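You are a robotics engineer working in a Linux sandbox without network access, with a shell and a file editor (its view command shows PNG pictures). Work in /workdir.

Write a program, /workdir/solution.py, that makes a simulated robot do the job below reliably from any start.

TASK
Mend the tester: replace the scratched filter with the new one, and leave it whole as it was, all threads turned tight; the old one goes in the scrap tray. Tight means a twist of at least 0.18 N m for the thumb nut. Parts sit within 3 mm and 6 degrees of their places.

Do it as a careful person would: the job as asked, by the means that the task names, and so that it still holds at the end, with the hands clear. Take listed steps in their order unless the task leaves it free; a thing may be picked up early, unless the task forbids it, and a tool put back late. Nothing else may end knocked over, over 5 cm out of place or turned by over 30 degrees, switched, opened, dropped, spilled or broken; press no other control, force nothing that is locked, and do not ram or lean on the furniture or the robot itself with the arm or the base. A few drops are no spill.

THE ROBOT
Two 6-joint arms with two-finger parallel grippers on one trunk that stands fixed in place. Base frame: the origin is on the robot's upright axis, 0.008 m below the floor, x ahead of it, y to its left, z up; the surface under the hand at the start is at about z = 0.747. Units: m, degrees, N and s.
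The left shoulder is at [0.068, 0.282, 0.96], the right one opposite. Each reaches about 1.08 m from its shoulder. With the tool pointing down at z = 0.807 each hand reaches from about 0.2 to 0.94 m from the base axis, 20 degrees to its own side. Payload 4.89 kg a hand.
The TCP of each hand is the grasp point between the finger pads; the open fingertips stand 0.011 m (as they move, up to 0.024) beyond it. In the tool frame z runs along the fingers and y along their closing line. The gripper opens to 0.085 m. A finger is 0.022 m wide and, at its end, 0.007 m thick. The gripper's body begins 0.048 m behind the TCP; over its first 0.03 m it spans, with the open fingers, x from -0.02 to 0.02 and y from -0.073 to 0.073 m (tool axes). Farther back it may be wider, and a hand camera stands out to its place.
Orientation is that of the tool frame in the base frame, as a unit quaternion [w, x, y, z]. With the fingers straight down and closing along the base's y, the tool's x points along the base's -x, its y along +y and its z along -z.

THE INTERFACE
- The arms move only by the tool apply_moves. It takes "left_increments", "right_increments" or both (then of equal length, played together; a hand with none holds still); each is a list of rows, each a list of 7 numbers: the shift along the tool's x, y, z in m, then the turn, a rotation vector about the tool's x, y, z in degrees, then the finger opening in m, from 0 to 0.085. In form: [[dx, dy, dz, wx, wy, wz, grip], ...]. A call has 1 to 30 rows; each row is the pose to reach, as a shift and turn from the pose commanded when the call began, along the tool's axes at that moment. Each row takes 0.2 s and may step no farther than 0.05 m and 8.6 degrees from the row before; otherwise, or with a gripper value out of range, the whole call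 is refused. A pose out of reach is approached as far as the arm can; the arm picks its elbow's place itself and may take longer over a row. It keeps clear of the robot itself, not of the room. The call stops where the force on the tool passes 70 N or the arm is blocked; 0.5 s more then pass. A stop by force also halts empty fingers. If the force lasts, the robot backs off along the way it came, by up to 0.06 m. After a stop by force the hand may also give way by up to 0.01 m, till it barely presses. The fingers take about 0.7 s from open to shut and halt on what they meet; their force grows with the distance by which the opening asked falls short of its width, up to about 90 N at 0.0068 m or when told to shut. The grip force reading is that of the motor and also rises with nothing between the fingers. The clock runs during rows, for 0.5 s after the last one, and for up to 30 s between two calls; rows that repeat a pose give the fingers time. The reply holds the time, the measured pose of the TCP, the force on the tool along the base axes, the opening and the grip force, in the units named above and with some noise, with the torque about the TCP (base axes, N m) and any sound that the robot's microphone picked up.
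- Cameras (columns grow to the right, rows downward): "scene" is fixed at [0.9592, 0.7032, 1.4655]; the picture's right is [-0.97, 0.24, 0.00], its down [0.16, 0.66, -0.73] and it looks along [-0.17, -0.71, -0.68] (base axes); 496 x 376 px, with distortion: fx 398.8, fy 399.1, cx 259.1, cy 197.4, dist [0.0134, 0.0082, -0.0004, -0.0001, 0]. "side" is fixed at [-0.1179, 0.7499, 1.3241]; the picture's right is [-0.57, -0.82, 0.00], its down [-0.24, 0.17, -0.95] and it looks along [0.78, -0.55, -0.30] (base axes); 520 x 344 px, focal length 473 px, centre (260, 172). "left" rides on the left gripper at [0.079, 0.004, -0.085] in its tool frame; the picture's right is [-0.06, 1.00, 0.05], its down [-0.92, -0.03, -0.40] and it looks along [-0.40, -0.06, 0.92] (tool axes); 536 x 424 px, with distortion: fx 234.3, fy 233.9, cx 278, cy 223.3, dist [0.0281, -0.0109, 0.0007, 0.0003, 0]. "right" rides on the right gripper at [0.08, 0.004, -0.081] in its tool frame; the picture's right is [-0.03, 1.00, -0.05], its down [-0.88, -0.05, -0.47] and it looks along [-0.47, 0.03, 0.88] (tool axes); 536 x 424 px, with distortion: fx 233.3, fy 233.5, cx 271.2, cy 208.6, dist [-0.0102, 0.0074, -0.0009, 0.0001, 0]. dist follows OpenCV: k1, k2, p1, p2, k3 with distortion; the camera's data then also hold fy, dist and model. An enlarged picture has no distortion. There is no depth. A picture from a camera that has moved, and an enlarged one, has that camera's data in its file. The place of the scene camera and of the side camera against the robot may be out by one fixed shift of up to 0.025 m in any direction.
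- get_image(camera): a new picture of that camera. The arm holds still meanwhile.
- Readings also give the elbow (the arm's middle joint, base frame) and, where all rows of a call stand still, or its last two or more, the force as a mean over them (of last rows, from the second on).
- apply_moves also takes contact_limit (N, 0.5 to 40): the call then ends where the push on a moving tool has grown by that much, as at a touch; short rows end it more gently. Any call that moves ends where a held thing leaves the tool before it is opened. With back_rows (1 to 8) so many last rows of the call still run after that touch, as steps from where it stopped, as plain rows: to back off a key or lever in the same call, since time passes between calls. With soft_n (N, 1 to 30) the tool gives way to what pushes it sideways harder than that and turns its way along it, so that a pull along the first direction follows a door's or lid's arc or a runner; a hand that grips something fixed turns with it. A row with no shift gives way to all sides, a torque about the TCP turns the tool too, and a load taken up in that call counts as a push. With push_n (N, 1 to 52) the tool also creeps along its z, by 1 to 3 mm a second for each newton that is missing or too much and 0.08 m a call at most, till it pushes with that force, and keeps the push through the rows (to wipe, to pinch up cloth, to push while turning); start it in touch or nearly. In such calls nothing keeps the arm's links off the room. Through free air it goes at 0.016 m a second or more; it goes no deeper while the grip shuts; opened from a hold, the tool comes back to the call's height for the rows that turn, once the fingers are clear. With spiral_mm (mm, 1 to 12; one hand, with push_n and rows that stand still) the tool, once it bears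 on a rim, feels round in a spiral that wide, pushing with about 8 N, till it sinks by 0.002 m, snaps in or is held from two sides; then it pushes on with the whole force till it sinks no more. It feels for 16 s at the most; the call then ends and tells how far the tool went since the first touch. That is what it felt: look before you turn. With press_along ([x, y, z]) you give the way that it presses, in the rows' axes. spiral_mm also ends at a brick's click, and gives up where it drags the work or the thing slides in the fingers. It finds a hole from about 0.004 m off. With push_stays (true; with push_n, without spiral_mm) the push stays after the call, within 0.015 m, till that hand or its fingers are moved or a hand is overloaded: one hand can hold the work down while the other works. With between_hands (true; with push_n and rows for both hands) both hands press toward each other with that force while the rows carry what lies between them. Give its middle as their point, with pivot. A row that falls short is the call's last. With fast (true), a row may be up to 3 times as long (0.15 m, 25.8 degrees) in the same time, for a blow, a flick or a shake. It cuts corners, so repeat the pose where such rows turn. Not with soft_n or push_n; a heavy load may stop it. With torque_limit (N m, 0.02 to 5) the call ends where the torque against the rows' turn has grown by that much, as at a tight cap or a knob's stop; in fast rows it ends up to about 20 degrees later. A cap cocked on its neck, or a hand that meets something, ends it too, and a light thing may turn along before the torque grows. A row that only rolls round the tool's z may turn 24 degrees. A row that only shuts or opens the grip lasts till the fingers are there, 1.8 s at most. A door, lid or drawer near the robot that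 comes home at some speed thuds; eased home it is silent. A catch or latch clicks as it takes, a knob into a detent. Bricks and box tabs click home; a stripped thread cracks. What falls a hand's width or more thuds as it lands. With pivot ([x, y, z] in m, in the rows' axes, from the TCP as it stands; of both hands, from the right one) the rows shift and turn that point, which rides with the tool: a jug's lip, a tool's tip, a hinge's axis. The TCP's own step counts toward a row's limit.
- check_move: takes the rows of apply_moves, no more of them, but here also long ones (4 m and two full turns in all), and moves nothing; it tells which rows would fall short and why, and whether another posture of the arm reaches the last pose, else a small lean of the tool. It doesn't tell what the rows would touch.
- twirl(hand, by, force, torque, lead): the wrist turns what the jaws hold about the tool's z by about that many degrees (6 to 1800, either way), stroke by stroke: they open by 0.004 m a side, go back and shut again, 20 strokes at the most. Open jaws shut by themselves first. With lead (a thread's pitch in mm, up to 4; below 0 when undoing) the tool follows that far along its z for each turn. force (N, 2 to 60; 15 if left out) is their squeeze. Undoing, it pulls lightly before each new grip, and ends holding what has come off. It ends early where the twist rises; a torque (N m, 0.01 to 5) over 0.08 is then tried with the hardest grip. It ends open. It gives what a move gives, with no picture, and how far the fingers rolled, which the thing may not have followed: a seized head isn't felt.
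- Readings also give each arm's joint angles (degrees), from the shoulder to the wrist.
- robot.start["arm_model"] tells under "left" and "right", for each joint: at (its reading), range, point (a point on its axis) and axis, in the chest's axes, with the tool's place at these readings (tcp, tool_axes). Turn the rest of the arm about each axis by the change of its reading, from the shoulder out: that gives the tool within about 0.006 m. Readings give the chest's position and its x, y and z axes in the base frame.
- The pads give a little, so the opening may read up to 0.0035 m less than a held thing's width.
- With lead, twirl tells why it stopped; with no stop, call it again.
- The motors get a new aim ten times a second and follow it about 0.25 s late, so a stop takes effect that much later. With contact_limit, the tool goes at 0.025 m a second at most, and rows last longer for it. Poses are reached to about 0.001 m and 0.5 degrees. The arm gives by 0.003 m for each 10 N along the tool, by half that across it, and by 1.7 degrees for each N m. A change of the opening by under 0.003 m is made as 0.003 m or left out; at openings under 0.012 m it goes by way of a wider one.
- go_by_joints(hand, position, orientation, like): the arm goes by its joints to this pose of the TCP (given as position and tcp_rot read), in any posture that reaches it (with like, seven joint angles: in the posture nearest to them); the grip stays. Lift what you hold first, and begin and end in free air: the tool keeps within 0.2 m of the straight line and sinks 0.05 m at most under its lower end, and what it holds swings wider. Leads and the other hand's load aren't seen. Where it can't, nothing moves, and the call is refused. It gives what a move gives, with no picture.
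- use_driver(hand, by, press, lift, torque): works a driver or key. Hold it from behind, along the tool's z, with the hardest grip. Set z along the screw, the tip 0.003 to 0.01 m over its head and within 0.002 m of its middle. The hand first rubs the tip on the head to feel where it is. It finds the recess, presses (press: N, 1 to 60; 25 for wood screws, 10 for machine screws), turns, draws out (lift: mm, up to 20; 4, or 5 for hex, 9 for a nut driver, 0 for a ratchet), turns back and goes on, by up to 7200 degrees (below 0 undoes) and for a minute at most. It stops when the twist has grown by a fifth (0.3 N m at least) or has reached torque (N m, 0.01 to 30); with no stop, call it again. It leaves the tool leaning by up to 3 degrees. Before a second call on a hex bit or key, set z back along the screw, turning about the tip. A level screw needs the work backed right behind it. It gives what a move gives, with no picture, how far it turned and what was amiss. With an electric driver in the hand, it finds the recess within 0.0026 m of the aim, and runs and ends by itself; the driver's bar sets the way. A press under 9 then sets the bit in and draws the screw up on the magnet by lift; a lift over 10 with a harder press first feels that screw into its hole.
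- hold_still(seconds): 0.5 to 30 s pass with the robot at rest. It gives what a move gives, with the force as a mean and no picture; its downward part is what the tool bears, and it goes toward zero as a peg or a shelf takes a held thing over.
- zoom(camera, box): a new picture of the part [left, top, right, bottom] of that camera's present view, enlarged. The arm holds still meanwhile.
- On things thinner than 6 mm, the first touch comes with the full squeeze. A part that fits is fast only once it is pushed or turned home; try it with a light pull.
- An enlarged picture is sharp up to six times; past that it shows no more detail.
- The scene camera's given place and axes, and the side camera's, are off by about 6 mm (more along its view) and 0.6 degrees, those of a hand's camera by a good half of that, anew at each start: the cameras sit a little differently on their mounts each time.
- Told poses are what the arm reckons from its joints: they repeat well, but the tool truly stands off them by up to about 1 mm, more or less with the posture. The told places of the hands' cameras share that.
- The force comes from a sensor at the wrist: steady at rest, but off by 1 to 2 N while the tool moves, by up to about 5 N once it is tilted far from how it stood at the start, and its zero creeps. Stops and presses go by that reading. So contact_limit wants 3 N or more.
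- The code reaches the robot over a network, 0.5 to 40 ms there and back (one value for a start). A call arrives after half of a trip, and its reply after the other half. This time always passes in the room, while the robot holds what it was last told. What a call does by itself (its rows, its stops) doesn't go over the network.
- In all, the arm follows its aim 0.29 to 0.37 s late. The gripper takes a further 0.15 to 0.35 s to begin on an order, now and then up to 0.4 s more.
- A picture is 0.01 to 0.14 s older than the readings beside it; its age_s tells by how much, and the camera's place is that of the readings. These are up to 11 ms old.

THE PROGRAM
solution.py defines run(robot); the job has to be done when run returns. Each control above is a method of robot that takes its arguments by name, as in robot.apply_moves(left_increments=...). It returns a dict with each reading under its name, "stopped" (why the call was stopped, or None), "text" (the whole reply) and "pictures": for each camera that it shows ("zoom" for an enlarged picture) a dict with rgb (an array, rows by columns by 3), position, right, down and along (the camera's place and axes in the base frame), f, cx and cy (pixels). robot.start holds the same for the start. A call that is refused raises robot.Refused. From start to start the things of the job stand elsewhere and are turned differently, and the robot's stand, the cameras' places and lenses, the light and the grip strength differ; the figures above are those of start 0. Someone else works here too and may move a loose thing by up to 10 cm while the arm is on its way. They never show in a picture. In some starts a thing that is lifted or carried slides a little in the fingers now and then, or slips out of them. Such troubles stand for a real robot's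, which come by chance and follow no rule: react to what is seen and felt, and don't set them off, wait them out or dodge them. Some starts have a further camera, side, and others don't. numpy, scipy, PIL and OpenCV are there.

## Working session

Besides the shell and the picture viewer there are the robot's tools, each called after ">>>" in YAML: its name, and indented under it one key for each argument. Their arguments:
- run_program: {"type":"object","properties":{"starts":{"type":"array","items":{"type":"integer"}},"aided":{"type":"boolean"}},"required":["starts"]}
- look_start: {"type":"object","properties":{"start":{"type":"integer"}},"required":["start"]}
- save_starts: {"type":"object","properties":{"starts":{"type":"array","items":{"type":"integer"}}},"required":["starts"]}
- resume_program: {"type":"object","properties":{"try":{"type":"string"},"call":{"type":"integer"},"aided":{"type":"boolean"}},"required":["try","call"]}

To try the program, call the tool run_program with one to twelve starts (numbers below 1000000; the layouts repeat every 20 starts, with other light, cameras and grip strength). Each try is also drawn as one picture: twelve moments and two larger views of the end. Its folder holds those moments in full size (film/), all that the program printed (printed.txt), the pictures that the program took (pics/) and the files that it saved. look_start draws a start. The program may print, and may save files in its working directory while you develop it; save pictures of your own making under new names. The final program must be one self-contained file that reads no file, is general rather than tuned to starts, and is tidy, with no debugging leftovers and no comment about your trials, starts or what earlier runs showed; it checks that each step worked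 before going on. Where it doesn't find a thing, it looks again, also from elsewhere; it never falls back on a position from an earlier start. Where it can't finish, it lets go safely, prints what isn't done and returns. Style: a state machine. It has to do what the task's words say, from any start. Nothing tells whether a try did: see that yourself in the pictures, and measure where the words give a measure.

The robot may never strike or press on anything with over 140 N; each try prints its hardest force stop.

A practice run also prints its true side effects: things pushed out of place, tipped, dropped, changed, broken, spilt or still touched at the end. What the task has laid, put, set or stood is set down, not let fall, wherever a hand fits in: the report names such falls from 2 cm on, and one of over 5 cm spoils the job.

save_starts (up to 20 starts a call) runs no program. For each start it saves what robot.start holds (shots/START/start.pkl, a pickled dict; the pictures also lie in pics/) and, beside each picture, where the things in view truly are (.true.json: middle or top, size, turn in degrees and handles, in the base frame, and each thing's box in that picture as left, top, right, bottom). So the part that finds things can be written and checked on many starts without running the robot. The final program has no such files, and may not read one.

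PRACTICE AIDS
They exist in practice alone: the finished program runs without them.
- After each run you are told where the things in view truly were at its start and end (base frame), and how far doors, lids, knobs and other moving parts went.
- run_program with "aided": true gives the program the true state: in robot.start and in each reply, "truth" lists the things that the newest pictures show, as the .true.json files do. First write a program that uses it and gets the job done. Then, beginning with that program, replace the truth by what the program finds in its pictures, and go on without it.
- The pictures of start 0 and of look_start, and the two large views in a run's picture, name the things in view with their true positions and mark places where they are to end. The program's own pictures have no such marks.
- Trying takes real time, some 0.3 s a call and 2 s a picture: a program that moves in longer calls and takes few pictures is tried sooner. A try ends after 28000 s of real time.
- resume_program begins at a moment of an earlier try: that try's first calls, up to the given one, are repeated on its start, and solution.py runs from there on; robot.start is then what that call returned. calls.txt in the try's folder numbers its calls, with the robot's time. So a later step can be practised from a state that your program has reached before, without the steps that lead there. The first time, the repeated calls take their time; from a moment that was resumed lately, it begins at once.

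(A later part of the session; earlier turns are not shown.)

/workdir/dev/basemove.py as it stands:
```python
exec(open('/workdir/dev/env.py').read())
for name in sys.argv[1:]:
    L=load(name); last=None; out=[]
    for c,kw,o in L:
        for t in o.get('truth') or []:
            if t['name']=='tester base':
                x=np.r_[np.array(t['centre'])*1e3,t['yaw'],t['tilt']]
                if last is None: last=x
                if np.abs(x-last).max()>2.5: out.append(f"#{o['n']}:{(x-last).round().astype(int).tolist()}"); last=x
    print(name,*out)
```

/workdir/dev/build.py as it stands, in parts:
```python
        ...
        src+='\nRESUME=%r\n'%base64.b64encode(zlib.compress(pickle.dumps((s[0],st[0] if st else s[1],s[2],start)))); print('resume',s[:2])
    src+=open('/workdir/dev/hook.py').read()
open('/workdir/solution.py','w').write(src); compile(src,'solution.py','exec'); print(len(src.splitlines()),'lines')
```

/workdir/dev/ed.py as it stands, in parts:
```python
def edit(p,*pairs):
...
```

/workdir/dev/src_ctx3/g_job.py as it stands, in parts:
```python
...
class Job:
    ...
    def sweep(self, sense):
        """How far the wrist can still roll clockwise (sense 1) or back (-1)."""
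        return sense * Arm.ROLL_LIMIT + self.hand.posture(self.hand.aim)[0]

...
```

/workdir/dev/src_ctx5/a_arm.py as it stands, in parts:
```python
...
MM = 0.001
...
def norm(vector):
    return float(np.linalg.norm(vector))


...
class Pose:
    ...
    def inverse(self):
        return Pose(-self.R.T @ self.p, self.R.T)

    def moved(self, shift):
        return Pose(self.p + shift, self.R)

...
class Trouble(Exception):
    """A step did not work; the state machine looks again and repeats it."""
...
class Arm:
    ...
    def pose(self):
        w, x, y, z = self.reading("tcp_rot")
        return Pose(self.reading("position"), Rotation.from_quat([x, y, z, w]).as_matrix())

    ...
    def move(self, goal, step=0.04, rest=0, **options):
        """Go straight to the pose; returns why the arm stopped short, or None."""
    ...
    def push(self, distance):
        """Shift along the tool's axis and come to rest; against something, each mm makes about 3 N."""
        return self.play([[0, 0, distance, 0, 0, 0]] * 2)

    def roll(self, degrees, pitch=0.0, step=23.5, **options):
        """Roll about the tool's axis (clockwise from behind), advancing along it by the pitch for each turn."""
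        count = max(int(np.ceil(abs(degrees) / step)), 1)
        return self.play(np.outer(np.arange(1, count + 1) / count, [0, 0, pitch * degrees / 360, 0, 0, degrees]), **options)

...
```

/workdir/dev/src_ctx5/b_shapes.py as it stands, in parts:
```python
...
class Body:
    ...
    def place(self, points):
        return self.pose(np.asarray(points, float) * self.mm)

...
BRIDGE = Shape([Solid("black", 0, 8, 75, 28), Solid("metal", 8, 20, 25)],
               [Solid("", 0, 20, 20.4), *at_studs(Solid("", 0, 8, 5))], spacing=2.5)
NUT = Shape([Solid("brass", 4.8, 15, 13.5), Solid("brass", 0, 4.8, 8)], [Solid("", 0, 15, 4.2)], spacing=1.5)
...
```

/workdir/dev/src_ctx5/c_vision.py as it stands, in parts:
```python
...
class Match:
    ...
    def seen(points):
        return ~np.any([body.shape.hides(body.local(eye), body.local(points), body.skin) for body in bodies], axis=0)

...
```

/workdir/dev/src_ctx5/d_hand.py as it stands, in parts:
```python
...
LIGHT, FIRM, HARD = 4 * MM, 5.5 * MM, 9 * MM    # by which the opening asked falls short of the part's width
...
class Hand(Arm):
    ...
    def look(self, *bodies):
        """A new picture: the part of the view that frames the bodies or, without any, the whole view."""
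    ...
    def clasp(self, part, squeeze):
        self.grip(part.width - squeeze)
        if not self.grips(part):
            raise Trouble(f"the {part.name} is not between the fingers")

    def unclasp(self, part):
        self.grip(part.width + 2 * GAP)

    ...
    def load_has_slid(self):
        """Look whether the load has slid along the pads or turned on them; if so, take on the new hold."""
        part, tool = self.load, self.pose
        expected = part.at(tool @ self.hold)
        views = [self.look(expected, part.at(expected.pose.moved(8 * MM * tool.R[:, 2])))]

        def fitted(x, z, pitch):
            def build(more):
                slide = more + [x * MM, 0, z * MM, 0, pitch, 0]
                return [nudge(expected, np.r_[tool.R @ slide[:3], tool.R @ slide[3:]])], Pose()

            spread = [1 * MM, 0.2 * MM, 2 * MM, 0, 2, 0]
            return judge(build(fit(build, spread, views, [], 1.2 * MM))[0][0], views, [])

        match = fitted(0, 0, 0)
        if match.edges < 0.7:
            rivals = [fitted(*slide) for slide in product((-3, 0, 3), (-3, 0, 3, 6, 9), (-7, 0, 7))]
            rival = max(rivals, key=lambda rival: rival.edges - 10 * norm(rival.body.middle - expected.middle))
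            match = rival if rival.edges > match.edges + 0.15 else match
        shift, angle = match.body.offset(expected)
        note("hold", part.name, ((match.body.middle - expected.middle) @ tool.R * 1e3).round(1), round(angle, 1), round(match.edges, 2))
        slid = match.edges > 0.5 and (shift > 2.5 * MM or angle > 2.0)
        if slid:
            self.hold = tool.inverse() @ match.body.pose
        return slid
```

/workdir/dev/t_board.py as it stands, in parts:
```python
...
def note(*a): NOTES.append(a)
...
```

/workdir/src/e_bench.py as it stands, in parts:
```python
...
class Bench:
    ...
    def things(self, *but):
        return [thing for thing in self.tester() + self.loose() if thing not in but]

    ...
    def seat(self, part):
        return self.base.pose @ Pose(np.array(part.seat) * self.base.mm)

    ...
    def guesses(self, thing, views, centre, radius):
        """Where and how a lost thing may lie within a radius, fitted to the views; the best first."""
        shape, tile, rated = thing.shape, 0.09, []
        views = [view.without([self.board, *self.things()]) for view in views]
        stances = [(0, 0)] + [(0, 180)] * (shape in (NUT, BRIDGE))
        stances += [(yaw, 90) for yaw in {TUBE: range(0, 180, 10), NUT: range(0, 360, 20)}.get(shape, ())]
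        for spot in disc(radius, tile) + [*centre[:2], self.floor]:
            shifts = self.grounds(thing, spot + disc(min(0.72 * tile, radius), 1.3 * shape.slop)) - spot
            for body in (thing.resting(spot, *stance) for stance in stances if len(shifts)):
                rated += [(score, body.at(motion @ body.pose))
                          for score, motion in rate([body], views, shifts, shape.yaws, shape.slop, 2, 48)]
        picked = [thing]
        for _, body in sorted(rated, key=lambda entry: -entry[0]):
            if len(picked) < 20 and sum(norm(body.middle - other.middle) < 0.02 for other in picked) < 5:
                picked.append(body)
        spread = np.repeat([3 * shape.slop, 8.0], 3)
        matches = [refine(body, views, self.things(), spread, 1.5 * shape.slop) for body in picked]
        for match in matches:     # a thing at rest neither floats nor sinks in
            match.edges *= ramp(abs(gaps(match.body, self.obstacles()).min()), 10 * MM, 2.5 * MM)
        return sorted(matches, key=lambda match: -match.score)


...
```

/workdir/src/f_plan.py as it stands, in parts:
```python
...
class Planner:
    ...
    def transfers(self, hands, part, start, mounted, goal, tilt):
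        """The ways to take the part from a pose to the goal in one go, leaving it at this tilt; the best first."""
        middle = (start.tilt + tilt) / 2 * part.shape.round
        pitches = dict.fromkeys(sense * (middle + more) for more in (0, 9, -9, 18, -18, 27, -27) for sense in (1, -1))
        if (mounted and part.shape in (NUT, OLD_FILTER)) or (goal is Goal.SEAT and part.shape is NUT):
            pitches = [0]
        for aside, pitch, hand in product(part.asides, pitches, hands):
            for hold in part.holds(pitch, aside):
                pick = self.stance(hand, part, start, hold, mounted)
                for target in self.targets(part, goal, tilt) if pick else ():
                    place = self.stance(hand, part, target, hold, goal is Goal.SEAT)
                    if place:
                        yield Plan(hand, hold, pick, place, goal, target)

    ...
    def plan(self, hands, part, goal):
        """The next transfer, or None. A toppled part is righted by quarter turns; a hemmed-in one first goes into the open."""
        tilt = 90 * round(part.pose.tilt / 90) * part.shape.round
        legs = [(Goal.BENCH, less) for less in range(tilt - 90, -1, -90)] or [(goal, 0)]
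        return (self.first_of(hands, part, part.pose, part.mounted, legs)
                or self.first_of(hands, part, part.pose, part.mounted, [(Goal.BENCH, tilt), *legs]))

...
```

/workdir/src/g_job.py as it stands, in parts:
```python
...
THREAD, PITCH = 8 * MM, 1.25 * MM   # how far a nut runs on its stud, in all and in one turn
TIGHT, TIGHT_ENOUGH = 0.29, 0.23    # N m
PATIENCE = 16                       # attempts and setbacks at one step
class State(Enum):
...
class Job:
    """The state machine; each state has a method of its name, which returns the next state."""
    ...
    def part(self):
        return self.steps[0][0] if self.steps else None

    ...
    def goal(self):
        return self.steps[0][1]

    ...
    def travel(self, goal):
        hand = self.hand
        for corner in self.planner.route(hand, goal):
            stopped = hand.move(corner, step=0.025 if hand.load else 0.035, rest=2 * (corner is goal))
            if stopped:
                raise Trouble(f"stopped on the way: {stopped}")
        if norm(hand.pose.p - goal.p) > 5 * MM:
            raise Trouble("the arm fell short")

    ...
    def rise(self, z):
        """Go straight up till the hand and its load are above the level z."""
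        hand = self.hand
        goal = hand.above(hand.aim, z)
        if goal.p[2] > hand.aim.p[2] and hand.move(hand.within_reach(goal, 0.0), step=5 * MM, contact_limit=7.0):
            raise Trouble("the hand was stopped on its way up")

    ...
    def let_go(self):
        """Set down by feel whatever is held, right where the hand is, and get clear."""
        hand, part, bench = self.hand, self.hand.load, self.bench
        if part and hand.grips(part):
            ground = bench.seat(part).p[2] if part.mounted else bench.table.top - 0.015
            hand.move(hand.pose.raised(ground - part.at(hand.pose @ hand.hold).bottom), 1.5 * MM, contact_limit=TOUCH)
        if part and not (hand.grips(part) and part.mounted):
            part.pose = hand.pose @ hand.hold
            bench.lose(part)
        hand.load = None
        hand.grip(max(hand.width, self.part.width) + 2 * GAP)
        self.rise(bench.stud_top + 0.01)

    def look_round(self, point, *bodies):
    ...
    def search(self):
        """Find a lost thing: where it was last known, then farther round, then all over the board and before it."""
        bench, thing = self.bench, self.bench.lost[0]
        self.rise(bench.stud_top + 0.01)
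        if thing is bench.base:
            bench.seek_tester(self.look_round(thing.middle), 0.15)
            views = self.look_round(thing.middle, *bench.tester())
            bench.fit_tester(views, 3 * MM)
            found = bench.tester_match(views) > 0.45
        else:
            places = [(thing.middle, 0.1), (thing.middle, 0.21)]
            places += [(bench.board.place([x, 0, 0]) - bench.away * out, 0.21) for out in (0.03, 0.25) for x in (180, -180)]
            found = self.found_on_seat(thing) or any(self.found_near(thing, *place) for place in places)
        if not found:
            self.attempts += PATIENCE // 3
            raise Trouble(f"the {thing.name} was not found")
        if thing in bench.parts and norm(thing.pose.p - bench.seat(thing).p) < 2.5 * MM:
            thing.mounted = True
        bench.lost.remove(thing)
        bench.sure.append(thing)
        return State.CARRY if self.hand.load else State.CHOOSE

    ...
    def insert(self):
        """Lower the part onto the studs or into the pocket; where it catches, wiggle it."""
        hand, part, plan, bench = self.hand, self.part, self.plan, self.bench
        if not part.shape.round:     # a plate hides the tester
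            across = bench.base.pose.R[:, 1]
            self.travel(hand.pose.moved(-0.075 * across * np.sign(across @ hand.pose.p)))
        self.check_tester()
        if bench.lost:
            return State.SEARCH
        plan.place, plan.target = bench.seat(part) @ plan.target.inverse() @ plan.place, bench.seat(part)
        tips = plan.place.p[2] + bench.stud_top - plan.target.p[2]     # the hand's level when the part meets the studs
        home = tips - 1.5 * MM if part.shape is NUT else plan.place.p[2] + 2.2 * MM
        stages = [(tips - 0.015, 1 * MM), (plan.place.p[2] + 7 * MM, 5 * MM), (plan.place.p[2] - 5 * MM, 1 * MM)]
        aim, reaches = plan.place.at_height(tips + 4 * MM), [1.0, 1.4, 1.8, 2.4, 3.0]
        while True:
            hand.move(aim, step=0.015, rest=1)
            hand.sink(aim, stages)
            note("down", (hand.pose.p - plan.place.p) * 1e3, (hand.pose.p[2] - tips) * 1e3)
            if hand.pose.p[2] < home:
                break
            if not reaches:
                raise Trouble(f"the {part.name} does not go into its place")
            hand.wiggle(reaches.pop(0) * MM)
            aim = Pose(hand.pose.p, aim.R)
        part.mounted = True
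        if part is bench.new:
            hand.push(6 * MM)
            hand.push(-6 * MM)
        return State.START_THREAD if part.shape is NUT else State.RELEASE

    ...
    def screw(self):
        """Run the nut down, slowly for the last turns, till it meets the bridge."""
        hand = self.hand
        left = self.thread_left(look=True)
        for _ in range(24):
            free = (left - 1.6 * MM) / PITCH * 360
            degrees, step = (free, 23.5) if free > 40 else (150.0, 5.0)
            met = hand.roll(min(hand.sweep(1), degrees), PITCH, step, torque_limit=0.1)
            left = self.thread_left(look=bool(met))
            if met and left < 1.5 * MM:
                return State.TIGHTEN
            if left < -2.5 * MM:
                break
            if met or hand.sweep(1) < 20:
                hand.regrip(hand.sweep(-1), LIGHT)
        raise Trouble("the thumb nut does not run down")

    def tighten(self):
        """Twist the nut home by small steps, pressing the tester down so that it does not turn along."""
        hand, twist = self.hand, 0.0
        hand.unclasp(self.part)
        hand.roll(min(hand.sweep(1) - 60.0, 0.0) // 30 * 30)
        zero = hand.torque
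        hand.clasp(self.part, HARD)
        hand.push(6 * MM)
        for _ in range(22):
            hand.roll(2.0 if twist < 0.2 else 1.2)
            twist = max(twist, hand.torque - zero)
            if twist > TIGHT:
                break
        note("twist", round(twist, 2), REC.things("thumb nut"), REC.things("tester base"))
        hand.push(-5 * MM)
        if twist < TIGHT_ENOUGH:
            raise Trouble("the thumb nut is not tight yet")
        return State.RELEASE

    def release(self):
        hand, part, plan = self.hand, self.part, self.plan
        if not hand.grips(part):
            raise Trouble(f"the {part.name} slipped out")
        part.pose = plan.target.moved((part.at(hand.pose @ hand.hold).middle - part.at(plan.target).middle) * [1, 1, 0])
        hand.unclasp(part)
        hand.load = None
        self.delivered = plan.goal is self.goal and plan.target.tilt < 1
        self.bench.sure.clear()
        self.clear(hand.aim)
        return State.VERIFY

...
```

```bash
cd /workdir && grep -B29 "^twist 0.25" runs/021_start21/log.txt | cut -c1-150; grep -B29 "^twist 0.25" runs/021_start26/log.txt | cut -c1-150; python dev/basemove.py 021_start21 021_start26 021_start23 020_start8
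```

```text
nut [-0.24 -0.61  1.42] 1.0
left 1.35
STATE TIGHTEN thumb nut @815
   #816 t=1586.0 l n=1 [0.0 0.0 0.0|0 0 0|32.9] 868.7 32.5 877.1 F -0.37 1.65 0.59 Tz -0.02 w 33.5 0.0 j 57
   #817 t=1586.8 l n=1 [0.0 0.0 0.0|0 0 0|32.9] 868.7 32.5 877.1 F -0.53 1.61 0.5 Tz -0.01 w 33.5 0.0 j 57
   #818 t=1588.8 l n=1 [0.0 0.0 0.0|0 0 0|15.9] 868.6 32.5 877.2 F -0.51 1.66 0.58 Tz -0.03 w 25.0 77.7 j 57
   #819 t=1589.8 l n=2 [0.0 0.0 6.0|0 0 0|15.9] 868.6 32.5 877.2 F -0.4 1.7 10.8 Tz -0.02 w 25.0 77.4 j 57
   #820 t=1590.6 l n=1 [0.0 0.0 0.0|0 0 2|15.9] 868.6 32.5 877.2 F 0.6 1.4 10.7 Tz 0.0 w 25.0 77.4 j 55
   #821 t=1591.4 l n=1 [0.0 0.0 0.0|0 0 2|15.9] 868.6 32.5 877.2 F 0.1 1.5 10.3 Tz -0.01 w 25.0 77.8 j 53
   #822 t=1592.2 l n=1 [0.0 0.0 0.0|0 0 2|15.9] 868.6 32.5 877.2 F 0.1 1.2 10.4 Tz 0.02 w 25.0 77.5 j 51
   #823 t=1593.0 l n=1 [0.0 0.0 0.0|0 0 2|15.9] 868.6 32.5 877.2 F 0.3 1.1 10.3 Tz 0.0 w 25.0 78.0 j 49
   #824 t=1593.8 l n=1 [0.0 0.0 0.0|0 0 2|15.9] 868.6 32.5 877.2 F 0.0 0.7 10.1 Tz 0.0 w 25.0 77.9 j 47
   #825 t=1594.6 l n=1 [0.0 0.0 0.0|0 0 2|15.9] 868.6 32.4 877.2 F 0.2 0.9 10.2 Tz 0.0 w 25.0 77.9 j 45
   #826 t=1595.4 l n=1 [0.0 0.0 0.0|0 0 2|15.9] 868.7 32.4 877.2 F 0.0 1.1 10.4 Tz -0.01 w 25.0 77.5 j 43
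   #827 t=1596.2 l n=1 [0.0 0.0 0.0|0 0 2|15.9] 868.6 32.4 877.2 F -0.1 1.0 10.0 Tz 0.0 w 25.0 77.2 j 41
   #828 t=1597.0 l n=1 [0.0 0.0 0.0|0 0 2|15.9] 868.7 32.4 877.2 F 0.4 1.0 10.0 Tz 0.01 w 25.0 77.6 j 39
   #829 t=1597.8 l n=1 [0.0 0.0 0.0|0 0 2|15.9] 868.7 32.4 877.1 F 0.4 1.1 10.7 Tz 0.04 w 25.0 77.6 j 37
   #830 t=1598.6 l n=1 [0.0 0.0 0.0|0 0 2|15.9] 868.7 32.4 877.1 F 0.5 0.9 10.5 Tz 0.09 w 25.0 78.2 j 35
   #831 t=1599.4 l n=1 [0.0 0.0 0.0|0 0 2|15.9] 868.7 32.4 877.1 F 0.5 1.1 10.1 Tz 0.12 w 25.0 78.0 j 33
   #832 t=1600.2 l n=1 [0.0 0.0 0.0|0 0 2|15.9] 868.7 32.4 877.1 F 0.0 1.1 10.0 Tz 0.13 w 25.0 77.3 j 31
   #833 t=1601.0 l n=1 [0.0 0.0 0.0|0 0 2|15.9] 868.7 32.4 877.1 F 0.2 0.8 10.4 Tz 0.24 w 25.0 76.8 j 29
   #834 t=1601.8 l n=1 [0.0 0.0 0.0|0 0 1|15.9] 868.7 32.3 877.1 F 0.2 0.8 9.9 Tz 0.16 w 25.0 77.5 j 28
   #835 t=1602.6 l n=1 [0.0 0.0 0.0|0 0 1|15.9] 868.7 32.3 877.1 F 0.3 1.0 10.0 Tz 0.15 w 25.0 77.7 j 27
   #836 t=1603.4 l n=1 [0.0 0.0 0.0|0 0 1|15.9] 868.7 32.3 877.1 F 0.1 1.1 10.1 Tz 0.16 w 25.0 77.8 j 26
   #837 t=1604.2 l n=1 [0.0 0.0 0.0|0 0 1|15.9] 868.7 32.3 877.1 F 0.4 1.4 10.0 Tz 0.16 w 25.0 77.3 j 24
   #838 t=1605.0 l n=1 [0.0 0.0 0.0|0 0 1|15.9] 868.7 32.3 877.1 F 0.3 1.1 10.0 Tz 0.18 w 25.0 77.6 j 23
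   #839 t=1605.8 l n=1 [0.0 0.0 0.0|0 0 1|15.9] 868.6 32.3 877.1 F 0.1 0.9 9.8 Tz 0.19 w 25.0 77.2 j 22
   #840 t=1606.6 l n=1 [0.0 0.0 0.0|0 0 1|15.9] 868.6 32.3 877.1 F 0.4 0.9 9.9 Tz 0.2 w 25.0 77.0 j 21
   #841 t=1607.4 l n=1 [0.0 0.0 0.0|0 0 1|15.9] 868.6 32.3 877.1 F 0.4 0.7 9.9 Tz 0.22 w 25.0 77.5 j 20
twist 0.25 [([0.894, 0.187, 0.754], 150.0, 0), ([0.869, 0.032, 0.862], -112.0, 0)] [([0.839, 0.079, 0.806], -57.0, 0)]
nut [-0.04 -0.29 -0.27] 0.98
left 1.45
STATE TIGHTEN thumb nut @729
   #730 t=1446.8 r n=1 [0.0 0.0 0.0|0 0 0|34.3] 698.0 5.2 897.4 F -0.42 -0.25 0.12 Tz 0.01 w 34.5 0.0 j -43
   #731 t=1447.7 r n=1 [0.0 0.0 0.0|0 0 0|34.3] 698.0 5.2 897.4 F -0.47 -0.18 0.12 Tz 0.01 w 34.5 0.0 j -43
   #732 t=1449.8 r n=1 [0.0 0.0 0.0|0 0 0|17.3] 698.0 5.2 897.4 F -0.4 -0.21 0.17 Tz 0.0 w 26.0 35.7 j -43
   #733 t=1450.9 r n=2 [0.0 0.0 6.0|0 0 0|17.3] 698.0 5.2 897.4 F -2.4 -1.6 11.6 Tz 0.01 w 26.0 35.6 j -43
   #734 t=1451.8 r n=1 [0.0 0.0 0.0|0 0 2|17.3] 698.0 5.2 897.4 F -2.8 -1.6 12.1 Tz 0.02 w 26.0 35.3 j -41
   #735 t=1452.7 r n=1 [0.0 0.0 0.0|0 0 2|17.3] 698.0 5.2 897.4 F -2.8 -1.1 12.4 Tz 0.02 w 26.0 35.3 j -39
   #736 t=1453.6 r n=1 [0.0 0.0 0.0|0 0 2|17.3] 698.0 5.2 897.4 F -2.7 -1.8 11.9 Tz 0.02 w 26.0 35.4 j -37
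   #737 t=1454.5 r n=1 [0.0 0.0 0.0|0 0 2|17.3] 698.0 5.2 897.4 F -2.9 -1.4 12.1 Tz 0.02 w 26.0 35.8 j -35
   #738 t=1455.4 r n=1 [0.0 0.0 0.0|0 0 2|17.3] 698.0 5.2 897.4 F -3.7 -1.4 12.6 Tz 0.04 w 26.0 35.6 j -33
   #739 t=1456.3 r n=1 [0.0 0.0 0.0|0 0 2|17.3] 698.0 5.2 897.4 F -2.6 -1.6 12.1 Tz 0.08 w 26.0 35.1 j -31
   #740 t=1457.2 r n=1 [0.0 0.0 0.0|0 0 2|17.3] 698.1 5.2 897.4 F -2.8 -2.0 12.8 Tz 0.11 w 26.0 35.6 j -30
   #741 t=1458.1 r n=1 [0.0 0.0 0.0|0 0 2|17.3] 698.1 5.2 897.4 F -2.8 -1.5 12.4 Tz 0.1 w 26.0 35.2 j -28
   #742 t=1459.0 r n=1 [0.0 0.0 0.0|0 0 2|17.3] 698.1 5.2 897.3 F -2.6 -2.0 12.5 Tz 0.1 w 26.0 35.7 j -25
   #743 t=1459.9 r n=1 [0.0 0.0 0.0|0 0 2|17.3] 698.1 5.2 897.3 F -2.8 -1.8 12.9 Tz 0.1 w 26.0 35.1 j -24
   #744 t=1460.8 r n=1 [0.0 0.0 0.0|0 0 2|17.3] 698.1 5.3 897.3 F -2.9 -2.2 12.7 Tz 0.14 w 26.0 35.3 j -22
   #745 t=1461.7 r n=1 [0.0 0.0 0.0|0 0 2|17.3] 698.1 5.3 897.3 F -2.9 -1.4 12.0 Tz 0.15 w 26.0 35.4 j -20
   #746 t=1462.5 r n=1 [0.0 0.0 0.0|0 0 2|17.3] 698.1 5.3 897.3 F -2.1 -1.9 11.9 Tz 0.15 w 26.0 35.8 j -18
   #747 t=1463.4 r n=1 [0.0 0.0 0.0|0 0 2|17.3] 698.2 5.3 897.3 F -2.1 -2.0 12.3 Tz 0.17 w 26.0 35.4 j -16
   #748 t=1464.3 r n=1 [0.0 0.0 0.0|0 0 2|17.3] 698.2 5.3 897.3 F -2.4 -2.3 12.2 Tz 0.18 w 26.0 35.7 j -13
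   #749 t=1465.2 r n=1 [0.0 0.0 0.0|0 0 2|17.3] 698.3 5.4 897.3 F -2.4 -2.0 11.6 Tz 0.2 w 26.0 35.1 j -12
   #750 t=1466.1 r n=1 [0.0 0.0 0.0|0 0 2|17.3] 698.5 5.4 897.6 F -2.6 -1.1 11.9 Tz 0.26 w 26.0 35.3 j -10
   #751 t=1467.0 r n=1 [0.0 0.0 0.0|0 0 1|17.3] 698.4 5.3 897.6 F -0.5 1.3 11.8 Tz 0.19 w 26.0 35.4 j -8
   #752 t=1467.9 r n=1 [0.0 0.0 0.0|0 0 1|17.3] 698.5 5.4 897.6 F -3.0 -0.9 11.5 Tz 0.21 w 26.0 34.9 j -7
   #753 t=1468.8 r n=1 [0.0 0.0 0.0|0 0 1|17.3] 698.5 5.4 897.6 F -0.9 1.0 11.3 Tz 0.2 w 26.0 35.4 j -6
   #754 t=1469.7 r n=1 [0.0 0.0 0.0|0 0 1|17.3] 698.5 5.3 897.6 F -1.0 1.0 11.6 Tz 0.21 w 26.0 35.0 j -5
   #755 t=1470.6 r n=1 [0.0 0.0 0.0|0 0 1|17.3] 698.5 5.3 897.6 F -0.9 0.4 11.3 Tz 0.24 w 26.0 35.2 j -4
twist 0.25 [([0.698, 0.006, 0.88], -66.0, 0), ([0.713, -0.11, 0.88], 158.0, 0)] [([0.705, -0.052, 0.822], -83.0, 0)]
021_start21 #782:[-2, -3, 0, 2, 0] #793:[-1, 3, 0, 2, 0] #797:[1, -2, 0, -4, 0]
021_start26
021_start23
020_start8 #106:[-1, -3, 0, 0, 0] #108:[0, 3, 0, 0, 0] #117:[-1, 0, 0, 3, 0]
```

```bash
cd /workdir && cat > dev/twists.py <<'EOF'
import glob,re,sys,os
for run in sys.argv[1:]:
  for d in sorted(glob.glob(f'/workdir/runs/{run}_start*')):
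    st=None; T=[]
    for l in open(d+'/log.txt'):
        if l.startswith('STATE'):
            if st=='TIGHTEN': print(os.path.basename(d).replace('_start',':'),g,' '.join(T))
            st=l.split()[1]; T=[]
        elif st=='TIGHTEN':
            m=re.search(r'Tz (\S+) w \S+ (\S+)',l)
            if m: T.append(str(round(float(m[1])*100))); g='g%d'%float(m[2])
EOF
python dev/twists.py 016 018 019 020 021
```

```text
016:1 g69 2 2 1 3 18 17 21 24 19 28 23 28 27 32 20
016:1 g68 0 0 2 -2 16 17 22 23 26 22 27 27 34 21
016:11 g40 -2 -2 -2 4 15 17 17 24 20 23 29 22
016:11 g40 -1 -1 -5 6 1 11 13 15 14 20 22 26 23 30 18
016:15 g40 1 0 1 2 11 10 10 16 19 15 23 26 25 33 15
016:15 g41 -1 -1 -2 1 14 17 18 25 27 29 23
016:2 g33 2 3 1 0 10 11 14 18 20 20 27 26 26 33 18
016:2 g32 2 2 5 1 14 18 21 24 28 24 25 27 31 35 31
016:3 g78 2 3 0 0 11 12 13 17 20 24 27 5 20 26 35 18
016:3 g77 2 1 -1 11 11 8 18 15 7 20 29 33 22
016:8 g38 1 1 2 5 10 12 16 18 20 24 26 28 31 22
016:8 g39 -1 0 -6 3 11 8 5 19 21 11 28 23 27 28 26 34 17
018:19 g48 4 3 5 2 20 20 27 25 23 31 32 25
018:19 g47 3 3 -2 -1 15 17 19 20 23 25 27 27 31 31 33 23
019:20 g64 -1 -1 -5 7 10 12 17 19 22 12 18 17 20 27 26 34 17
019:20 g64 -1 -1 6 -2 6 13 21 17 18 24 19 26 26 33 24
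019:25 g57 2 2 2 2 11 13 12 14 14 20 21 28 28 32 21
019:32 g41 -2 -1 0 -3 10 11 15 19 14 20 19 27 23 30 24
019:32 g41 -2 -2 -8 -4 9 15 16 20 24 26 29 23
019:37 g77 0 0 1 1 14 16 19 21 20 22 22 29 24 29 29 24 32 20
019:37 g67 -1 -1 3 -2 16 19 17 24 22 22 28 18
020:8 g39 -1 -1 -2 -1 3 2 3 3 1 1 4 5 4 7 9 10 13 14 20 20 20 21 23 25 31 20
020:8 g39 2 2 2 2 -3 1 3 2 2 2 3 3 3 5 4 5 9 18 18 18 27 25 25 25 28 29 11
021:21 g77 -2 -1 -3 -2 0 -1 2 0 0 0 -1 0 1 4 9 12 13 24 16 15 16 16 18 19 20 22 12
021:21 g77 -2 -2 -2 -2 0 -1 0 -1 1 -1 -1 3 0 2 7 11 12 16 16 19 20 20 24 21 26 28 19
021:22 g55 4 4 2 1 12 17 16 21 24 26 28 29 32 33 15
021:22 g55 4 4 -2 8 23 22 28 37 16
021:23 g37 -1 -1 -1 -1 0 2 1 2 5 6 10 13 13 15 17 16 19 21 20 23 23 25 26 28 20
021:23 g37 -3 -3 -3 -3 -1 0 -1 -1 -2 -1 0 0 0 1 1 5 12 13 16 16 16 21 18 18 24 23 15
021:26 g35 1 1 1 2 12 15 17 19 23 24 25 29 31 25
021:26 g35 1 1 0 1 2 2 2 2 4 8 11 10 10 10 14 15 15 17 18 20 26 19 21 20 21 24 18
```

```bash
cd /workdir && cat > dev/screws.py <<'EOF'
import glob,re,sys,os
for run in sys.argv[1:]:
  for d in sorted(glob.glob(f'/workdir/runs/{run}_start*')):
    st=None; T=[]; j0=0
    for l in open(d+'/log.txt'):
        if l.startswith('STATE'):
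            if st=='SCREW': print(os.path.basename(d).replace('_start',':'),' '.join(T))
            st=l.split()[1]
            T=T+['||'] if st in('SCREW','START_THREAD') else []
        m=re.search(r'\|\S+ \S+ (\S+)\|.* j (\S+)(.*)',l)
        if st=='INSERT' and l.startswith('down'): T=['down%.1f'%float(l.split(']')[0].split()[-1])]
        if st in('SCREW','START_THREAD'):
            if m and 'torq' in l: T.append(f'{j0-int(m[2])}'+('!' if 'stopped' in m[3] else ''))
            if l.startswith('nut '): T.append('L')
            if l.startswith('left '): T.append('(%.1f)'%float(l.split()[1]))
        if m: j0=int(m[2])
EOF
python dev/screws.py 016 018 019 020 021
```

```text
016:1 down8.3 || 333 336 || L (5.4) 336 (4.3) 336 (3.6) 336 (2.1) 152 (1.7) 150 (1.1) 34 (1.0) 150 (0.8) 150 (0.1) 36 (0.0) 150 (-0.7) 25! L (-0.1)
016:1 down8.2 || 333 336 || L (5.8) 336 (4.6) 336 (3.8) 336 (2.6) 300 (1.4) 36 (1.2) 150 (0.9) 150 (0.5) 36 (0.4) 150 (0.0) 18! L (-0.5)
016:11 down6.2 || 333 336 || L (3.6) 336 (2.6) 298 (1.5) 38 (1.4) 150 (0.9) 150 (0.4) 36 (0.0) 150 (-0.4) 109! L (-0.1)
016:11 down6.8 || 333 336 || L (3.8) 336 (2.9) 336 (1.3) 150 (1.0) 150 (0.5) 36 (0.3) 150 (0.2) 104! L (-0.5)
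016:15 down8.9 || -333 -336 || L (6.3) -336 (5.1) -336 (4.0) -336 (2.7) -323 (1.4) -150 (0.4) -150 (-0.1) -36 (0.1) -150 (-0.1) -91! L (0.9)
016:15 down8.5 || -333 -336 || L (5.8) -336 (4.9) -336 (3.6) -336 (2.2) -184 (1.8) -70 (1.4) -82 (1.2) -150 (1.0) -150 (0.3) -36 (0.2) -52! L (0.4)
016:2 down10.1 || -333 -336 || L (5.9) -336 (5.0) -336 (3.7) -336 (2.9) -336 (1.5) -150 (0.7) -150 (0.2) -36 (0.1) -150 (0.0) -111! L (-0.5)
016:2 down8.5 || -333 -336 || L (6.5) -336 (5.4) -336 (4.5) -336 (2.8) -335 (1.7) -150 (1.2) -150 (0.7) -36 (0.5) -109! L (-0.5)
016:3 down6.9 || -333 -336 || L (5.0) -336 (3.8) -336 (2.1) -146 (1.4) -149 (0.9) -41 (0.7) -150 (0.2) -150 (-0.3) -36 (-0.2) -150 (-0.8) -50! L (0.0)
016:3 down7.3 || -333 -336 || L (4.7) -336 (3.6) -336 (2.4) -221 (1.9) -77 (1.7) -38 (1.7) -150 (1.2) -150 (0.6) -36 (0.5) -150 (0.2) -52! L (-0.1)
016:8 down7.4 || 333 336 || L (4.1) 336 (2.9) 336 (1.7) 150 (1.5) 150 (1.2) 36 (1.0) 150 (0.3) 150 (-0.2) 36 (-0.5) 150 (-1.0) 116! L (-0.9)
016:8 down7.9 || 333 336 || L (4.2) 336 (3.1) 336 (2.4) 241 (1.3) 95 (0.8) 150 (0.4) 150 (-0.2) 36 (-0.4) 150 (-0.7) 132! L (-1.4)
018:19 down8.9 || 333 336 || L (6.2) 336 (5.0) 336 (3.6) 336 (2.2) 179 (1.7) 150 (1.2) 150 (0.6) 150 (0.0) 36 (-0.2) 150 (-0.3) 52! L (-0.1)
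018:19 down8.1 || 333 336 || L (5.8) 336 (4.3) 336 (3.7) 336 (2.4) 235 (1.4) 101 (1.1) 150 (0.4) 69! L (-0.4)
019:20 down9.7 || 332 337 || L (4.7) 337 (3.7) 336 (2.6) 290 (2.1) 46 (1.9) 88 (0.8) 150 (0.3) 98 (-0.1) 150 (-0.3) 17! L (-0.1)
019:20 down7.7 || 334 336 || L (3.6) 336 (2.3) 210 (1.8) 65 (1.8) 61 (1.6) 150 (1.1) 150 (0.8) 36 (0.6) 150 (0.1) 46! L (-0.2)
019:25 down10.3 || 333 336 || L (6.2) 336 (5.0) 336 (4.1) 336 (2.9) 336 (1.6) 150 (1.4) 150 (0.6) 36 (0.5) 102! L (-1.0)
019:32 down7.9 || -333 -336 || L (5.5) -336 (4.3) -336 (3.3) -336 (2.0) -111 (1.5) -150 (0.8) -75 (0.5) -150 (0.3) -99! L (0.7)
019:32 down8.2 || -334 -336 || L (5.9) -336 (4.6) -336 (3.7) -336 (2.6) -293 (1.6) -43 (1.4) -150 (1.3) -106! L (-1.7)
019:37 down6.1 || 332 336 || L (2.6) 300 (1.8) 36 (1.6) 150 (1.1) 150 (0.6) 36 (0.4) 150 (-0.1) 150 (-0.5) 36 (-0.7) 150 (-1.4) 56! L (-0.1)
019:37 down6.1 || 333 336 || L (2.7) 321 (1.9) 91 (1.5) 150 (0.8) 95 (0.5) 150 (-0.5) 150 (-0.8) 36 (-0.9) 150 (-1.0) 75! L (-0.1)
020:8 down7.8 || 333 336 336 336 L (2.2) || L (2.2) 161 (1.6) 150 (1.0) 25 (0.9) 9! L (0.9)
020:8 down7.5 || 333 336 336 336 L (2.0) || L (2.0) 113 (1.6) 150 (1.3) 73 (1.0) 16! L (1.4)
021:21 down8.2 || 333 336 336 336 L (2.6) || L (2.6) 296 (1.6) 40 (1.5) 150 (1.3) 150 (1.0) 36 (0.5) 112! L (1.4)
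021:21 down9.1 || 333 336 336 336 L (3.3) || L (3.3) 336 (2.4) 241 (1.5) 95 (1.2) 150 (0.9) 150 (0.4) 36 (0.3) 40! L (0.1)
021:22 down8.5 || -333 -336 || L (5.9) -336 (4.8) -336 (3.9) -336 (3.0) -336 (1.5) -150 (1.0) -150 (0.6) -36 (0.5) -117! L (-0.5)
021:22 down8.5 || -333 -336 -336 -336 L (4.2) || L (4.1) -336 (3.1) -336 (1.8) -62 (2.0) -120 (1.9) -91 (1.9) -63 (1.9) -91 (1.8) -34! L (-0.7)
021:23 down7.0 || -333 -336 -336 -336 L (0.9) || L (0.9) -150 (0.4) -150 (-0.1) -36 (-0.2) -150 (-0.9) -123! L (-1.2)
021:23 down7.2 || -333 -336 -336 -336 L (2.4) || L (2.4) -229 (1.7) -107 (1.6) -150 (1.1) -150 (0.4) -36 (0.3) -47! L (0.6)
021:26 down8.8 || -334 -337 || L (6.1) -336 (5.0) -336 (3.9) -336 (2.9) -336 (1.6) -150 (1.0) -150 (0.5) -36 (0.5) -150 (0.4) -35! L (0.3)
021:26 down8.8 || -333 -336 -337 -335 L (4.2) || L (4.3) -336 (3.0) -336 (1.4) -135! L (1.7) -125! L (1.4)
```

```bash
cd /workdir && cat > /tmp/e4.py <<'EOF'
import sys; sys.path.insert(0,'/workdir/dev')
from ed import edit
edit('src/g_job.py',
("TIGHT, TIGHT_ENOUGH = 0.29, 0.23    # N m","TIGHT, TIGHT_ENOUGH = 0.255, 0.22   # N m"),
("""        if norm(hand.pose.p - goal.p) > 5 * MM:
            raise""","""        if norm(hand.pose.p - goal.p) > 3 * MM:
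            hand.move(goal, rest=2)
        if norm(hand.pose.p - goal.p) > 5 * MM:
            raise"""),
("""        self.rise(bench.stud_top + 0.01)
        if thing is bench.base:""","""        before = thing.middle
        self.rise(bench.stud_top + 0.01)
        if thing is bench.base:"""),
("""        bench.sure.append(thing)
""","""        if norm(thing.middle - before) < 6 * MM:
            bench.sure.append(thing)
"""),
("free = (left - 1.6 * MM)","free = (left - 2.2 * MM)"),
("if met and left < 1.5 * MM:","if met and left < 2.5 * MM:"),
("if left < -2.5 * MM:","if left < -3.5 * MM:"),
(("    def tighten(self):","    def release(self):"),'''    def tighten(self):
        """Twist the nut home by small steps, pressing the tester down so that it does not turn along."""
        hand, readings, strained = self.hand, [0.0] * 4, 0
        hand.unclasp(self.part)
        hand.roll(min(hand.sweep(1) - 120.0, 0.0) // 30 * 30)
        zero = hand.torque
        hand.clasp(self.part, HARD)
        hand.push(6 * MM)
        for _ in range(60):
            hand.roll(1.5)
            readings.append(hand.torque - zero)
            twist = np.median(readings[-5:])     # single readings jump
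            strained += twist > 0.08
            if twist > TIGHT or strained > 28:
                break
        note("twist", round(twist, 2), REC.things("thumb nut"), REC.things("tester base"))
        hand.push(-5 * MM)
        if twist < TIGHT_ENOUGH:
            raise Trouble("the thumb nut is not tight yet")
        return State.RELEASE

'''),
("""        plan.place, plan.target = bench.seat(part) @ plan.target.inverse() @ plan.place, bench.seat(part)
""","""        place, plan.target = bench.seat(part) @ plan.target.inverse() @ plan.place, bench.seat(part)
        plan.place = place.moved(plan.target.p - (place @ hand.hold).p)
"""))
edit('src/d_hand.py',
("""if so, take on the new hold.""","""the hold is taken on as it is seen."""),
("""            self.hold = tool.inverse() @ match.body.pose
""","""            self.hold = tool.inverse() @ match.body.pose
        elif match.edges > 0.6:
            self.hold = self.hold.moved((match.body.middle - expected.middle) @ tool.R * [1, 0, 0])
"""))
edit('src/e_bench.py',
("stances = [(0, 0)] + [(0, 180)] * (shape in (NUT, BRIDGE))","stances = [(thing.pose.yaw, 0)] + [(0, 180)] * (shape in (NUT, BRIDGE))"))
edit('src/f_plan.py',
("middle = (start.tilt + tilt) / 2 * part.shape.round","middle = round(start.tilt + tilt) / 2 * part.shape.round"))
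EOF
python /tmp/e4.py; cat > dev/exp7.py <<'EOF'
# how much twist a nut bears: go on turning it past tight
def _unscrew(self):
    hand=self.hand; self.screw()
    hand.unclasp(self.part); hand.roll(hand.sweep(-1)); zero=hand.torque; hand.clasp(self.part,HARD); hand.push(6*MM); T=[]
    for i in range(45):
        hand.roll(1.5); T.append(round(hand.torque-zero,2))
        if 'crack' in hand.link.readings['text']: print('CRACK',i); break
    print(T); hand.push(-5*MM); hand.unclasp(self.part); hand.load=None; self.rise(self.bench.stud_top+0.03); hand.look()
    return State.END
Job.unscrew=_unscrew
EOF
python dev/build.py exp=dev/exp7.py
```

```text
1963 lines
```

>>> run_program:
  starts: [3,26]
  aided: true

```text
start 3: the program ran to its end; ended at 162 s after 101 calls; force stops 0; side effects: none; picture: runs/022_start3/film.png
truly, at the start (base frame, m): tester base middle [0.694, -0.093, 0.808], turned -108.0 degrees; new filter middle [0.708, -0.242, 0.753], turned -136.0 degrees; stage plate middle [0.694, -0.093, 0.794], turned -108.0 degrees; eyepiece bridge middle [0.694, -0.093, 0.858], turned -108.0 degrees; spacer tube middle [0.711, -0.04, 0.823], turned -108.0 degrees; spacer tube middle [0.676, -0.147, 0.823], turned -108.0 degrees; thumb nut middle [0.711, -0.04, 0.864], turned 18.0 degrees; thumb nut middle [0.676, -0.147, 0.864], turned 85.0 degrees; scratched filter middle [0.694, -0.093, 0.783], turned -108.0 degrees; scrap top [0.694, -0.381, 0.752], turned -72.0 degrees; scrap tray middle [0.694, -0.381, 0.759], turned -72.0 degrees; teal cloth middle [0.68, -0.56, 0.761], its own corners [[0.677, -0.517, 0.742], [0.594, -0.523, 0.756], [0.658, -0.51, 0.791], [0.815, -0.571, 0.738]], 18% lying open; yellow t-shirt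 middle [0.739, 0.515, 0.769], its own corners (two of the hem, then the upper outer ends) [[0.738, 0.594, 0.739], [0.743, 0.522, 0.739], [0.639, 0.47, 0.739], [0.819, 0.566, 0.739]], the middle of its top edge [0.713, 0.432, 0.742], 21% lying open; work board middle [0.708, -0.109, 0.749], turned -95.0 degrees
truly, at the end (base frame, m): tester base middle [0.695, -0.094, 0.808], turned -109.0 degrees; new filter middle [0.708, -0.242, 0.753], turned -136.0 degrees; stage plate middle [0.694, -0.094, 0.794], turned -109.0 degrees; eyepiece bridge middle [0.694, -0.094, 0.858], turned -109.0 degrees; spacer tube middle [0.712, -0.041, 0.823], turned -109.0 degrees; spacer tube middle [0.676, -0.147, 0.823], turned -109.0 degrees; thumb nut middle [0.713, -0.041, 0.863], turned -161.0 degrees; thumb nut middle [0.676, -0.147, 0.864], turned 84.0 degrees; scratched filter middle [0.695, -0.094, 0.783], turned -109.0 degrees; scrap top [0.694, -0.381, 0.752], turned -72.0 degrees; work board middle [0.708, -0.109, 0.749], turned -95.0 degrees; leaflet middle [0.965, -0.051, 0.87], turned -94.0 degrees; scrap tray middle [0.694, -0.381, 0.759], turned -72.0 degrees
survey: the eyepiece was not felt
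[0.1, 0.13, 0.13, 0.14, 0.14, 0.19, 0.19, 0.21, 0.25, 0.31, 0.26, 0.29, 0.36, 0.39, 0.28, 0.43, 0.49, 0.4, 0.46, 0.45, 0.41, 0.55, 0.61, 0.65, 0.69, 0.68, 0.63, 0.53, 0.68, 0.76, 0.7, 0.74, 0.81, 0.87, 0.87, 0.85, 0.81, 0.93, 0.96, 0.92, 0.94, 1.06, 1.01, 0.96, 1.14]

start 26: the program ran to its end; ended at 111 s after 82 calls; force stops 0; side effects: none; picture: runs/022_start26/film.png
truly, at the start (base frame, m): tester base middle [0.705, -0.054, 0.822], turned -82.0 degrees; new filter middle [0.735, -0.257, 0.765], turned -41.0 degrees; stage plate middle [0.705, -0.054, 0.807], turned -82.0 degrees; eyepiece bridge middle [0.705, -0.054, 0.874], turned -82.0 degrees; spacer tube middle [0.697, 0.004, 0.838], turned -82.0 degrees; spacer tube middle [0.713, -0.112, 0.838], turned -82.0 degrees; thumb nut middle [0.697, 0.004, 0.88], turned -82.0 degrees; thumb nut middle [0.713, -0.112, 0.88], turned -82.0 degrees; scratched filter middle [0.705, -0.054, 0.796], turned -82.0 degrees; scrap top [0.662, -0.393, 0.763], turned 123.0 degrees; scrap tray middle [0.662, -0.393, 0.77], turned 123.0 degrees
truly, at the end (base frame, m): tester base middle [0.68, -0.052, 0.822], turned -107.0 degrees; new filter middle [0.735, -0.257, 0.765], turned -41.0 degrees; stage plate middle [0.68, -0.052, 0.807], turned -107.0 degrees; eyepiece bridge middle [0.68, -0.052, 0.874], turned -107.0 degrees; spacer tube middle [0.697, 0.003, 0.838], turned -107.0 degrees; spacer tube middle [0.663, -0.108, 0.838], turned -107.0 degrees; thumb nut middle [0.697, 0.003, 0.88], turned -138.0 degrees; thumb nut middle [0.663, -0.108, 0.88], turned -107.0 degrees; scratched filter middle [0.68, -0.052, 0.796], turned -107.0 degrees; scrap top [0.662, -0.393, 0.763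], turned 123.0 degrees; work board middle [0.696, -0.12, 0.761], turned -99.0 degrees; leaflet middle [0.974, -0.145, 0.881], turned -102.0 degrees; scrap tray middle [0.662, -0.393, 0.77], turned 123.0 degrees
[0.09, 0.17, 0.19, 0.22, 0.24, 0.27, 0.28, 0.32, 0.33, 0.35, 0.4, 0.36, 0.4, 0.42, 0.44, 0.41, 0.34, 0.42, 0.35, 0.42, 0.36, 0.24, 0.42, 0.37, 0.31, 0.41, 0.37, 0.29, 0.24, 0.39, 0.38, 0.28, 0.39, 0.43, 0.43, 0.4, 0.42, 0.39, 0.35, 0.36, 0.27, 0.28, 0.27, 0.24, 0.22]
```

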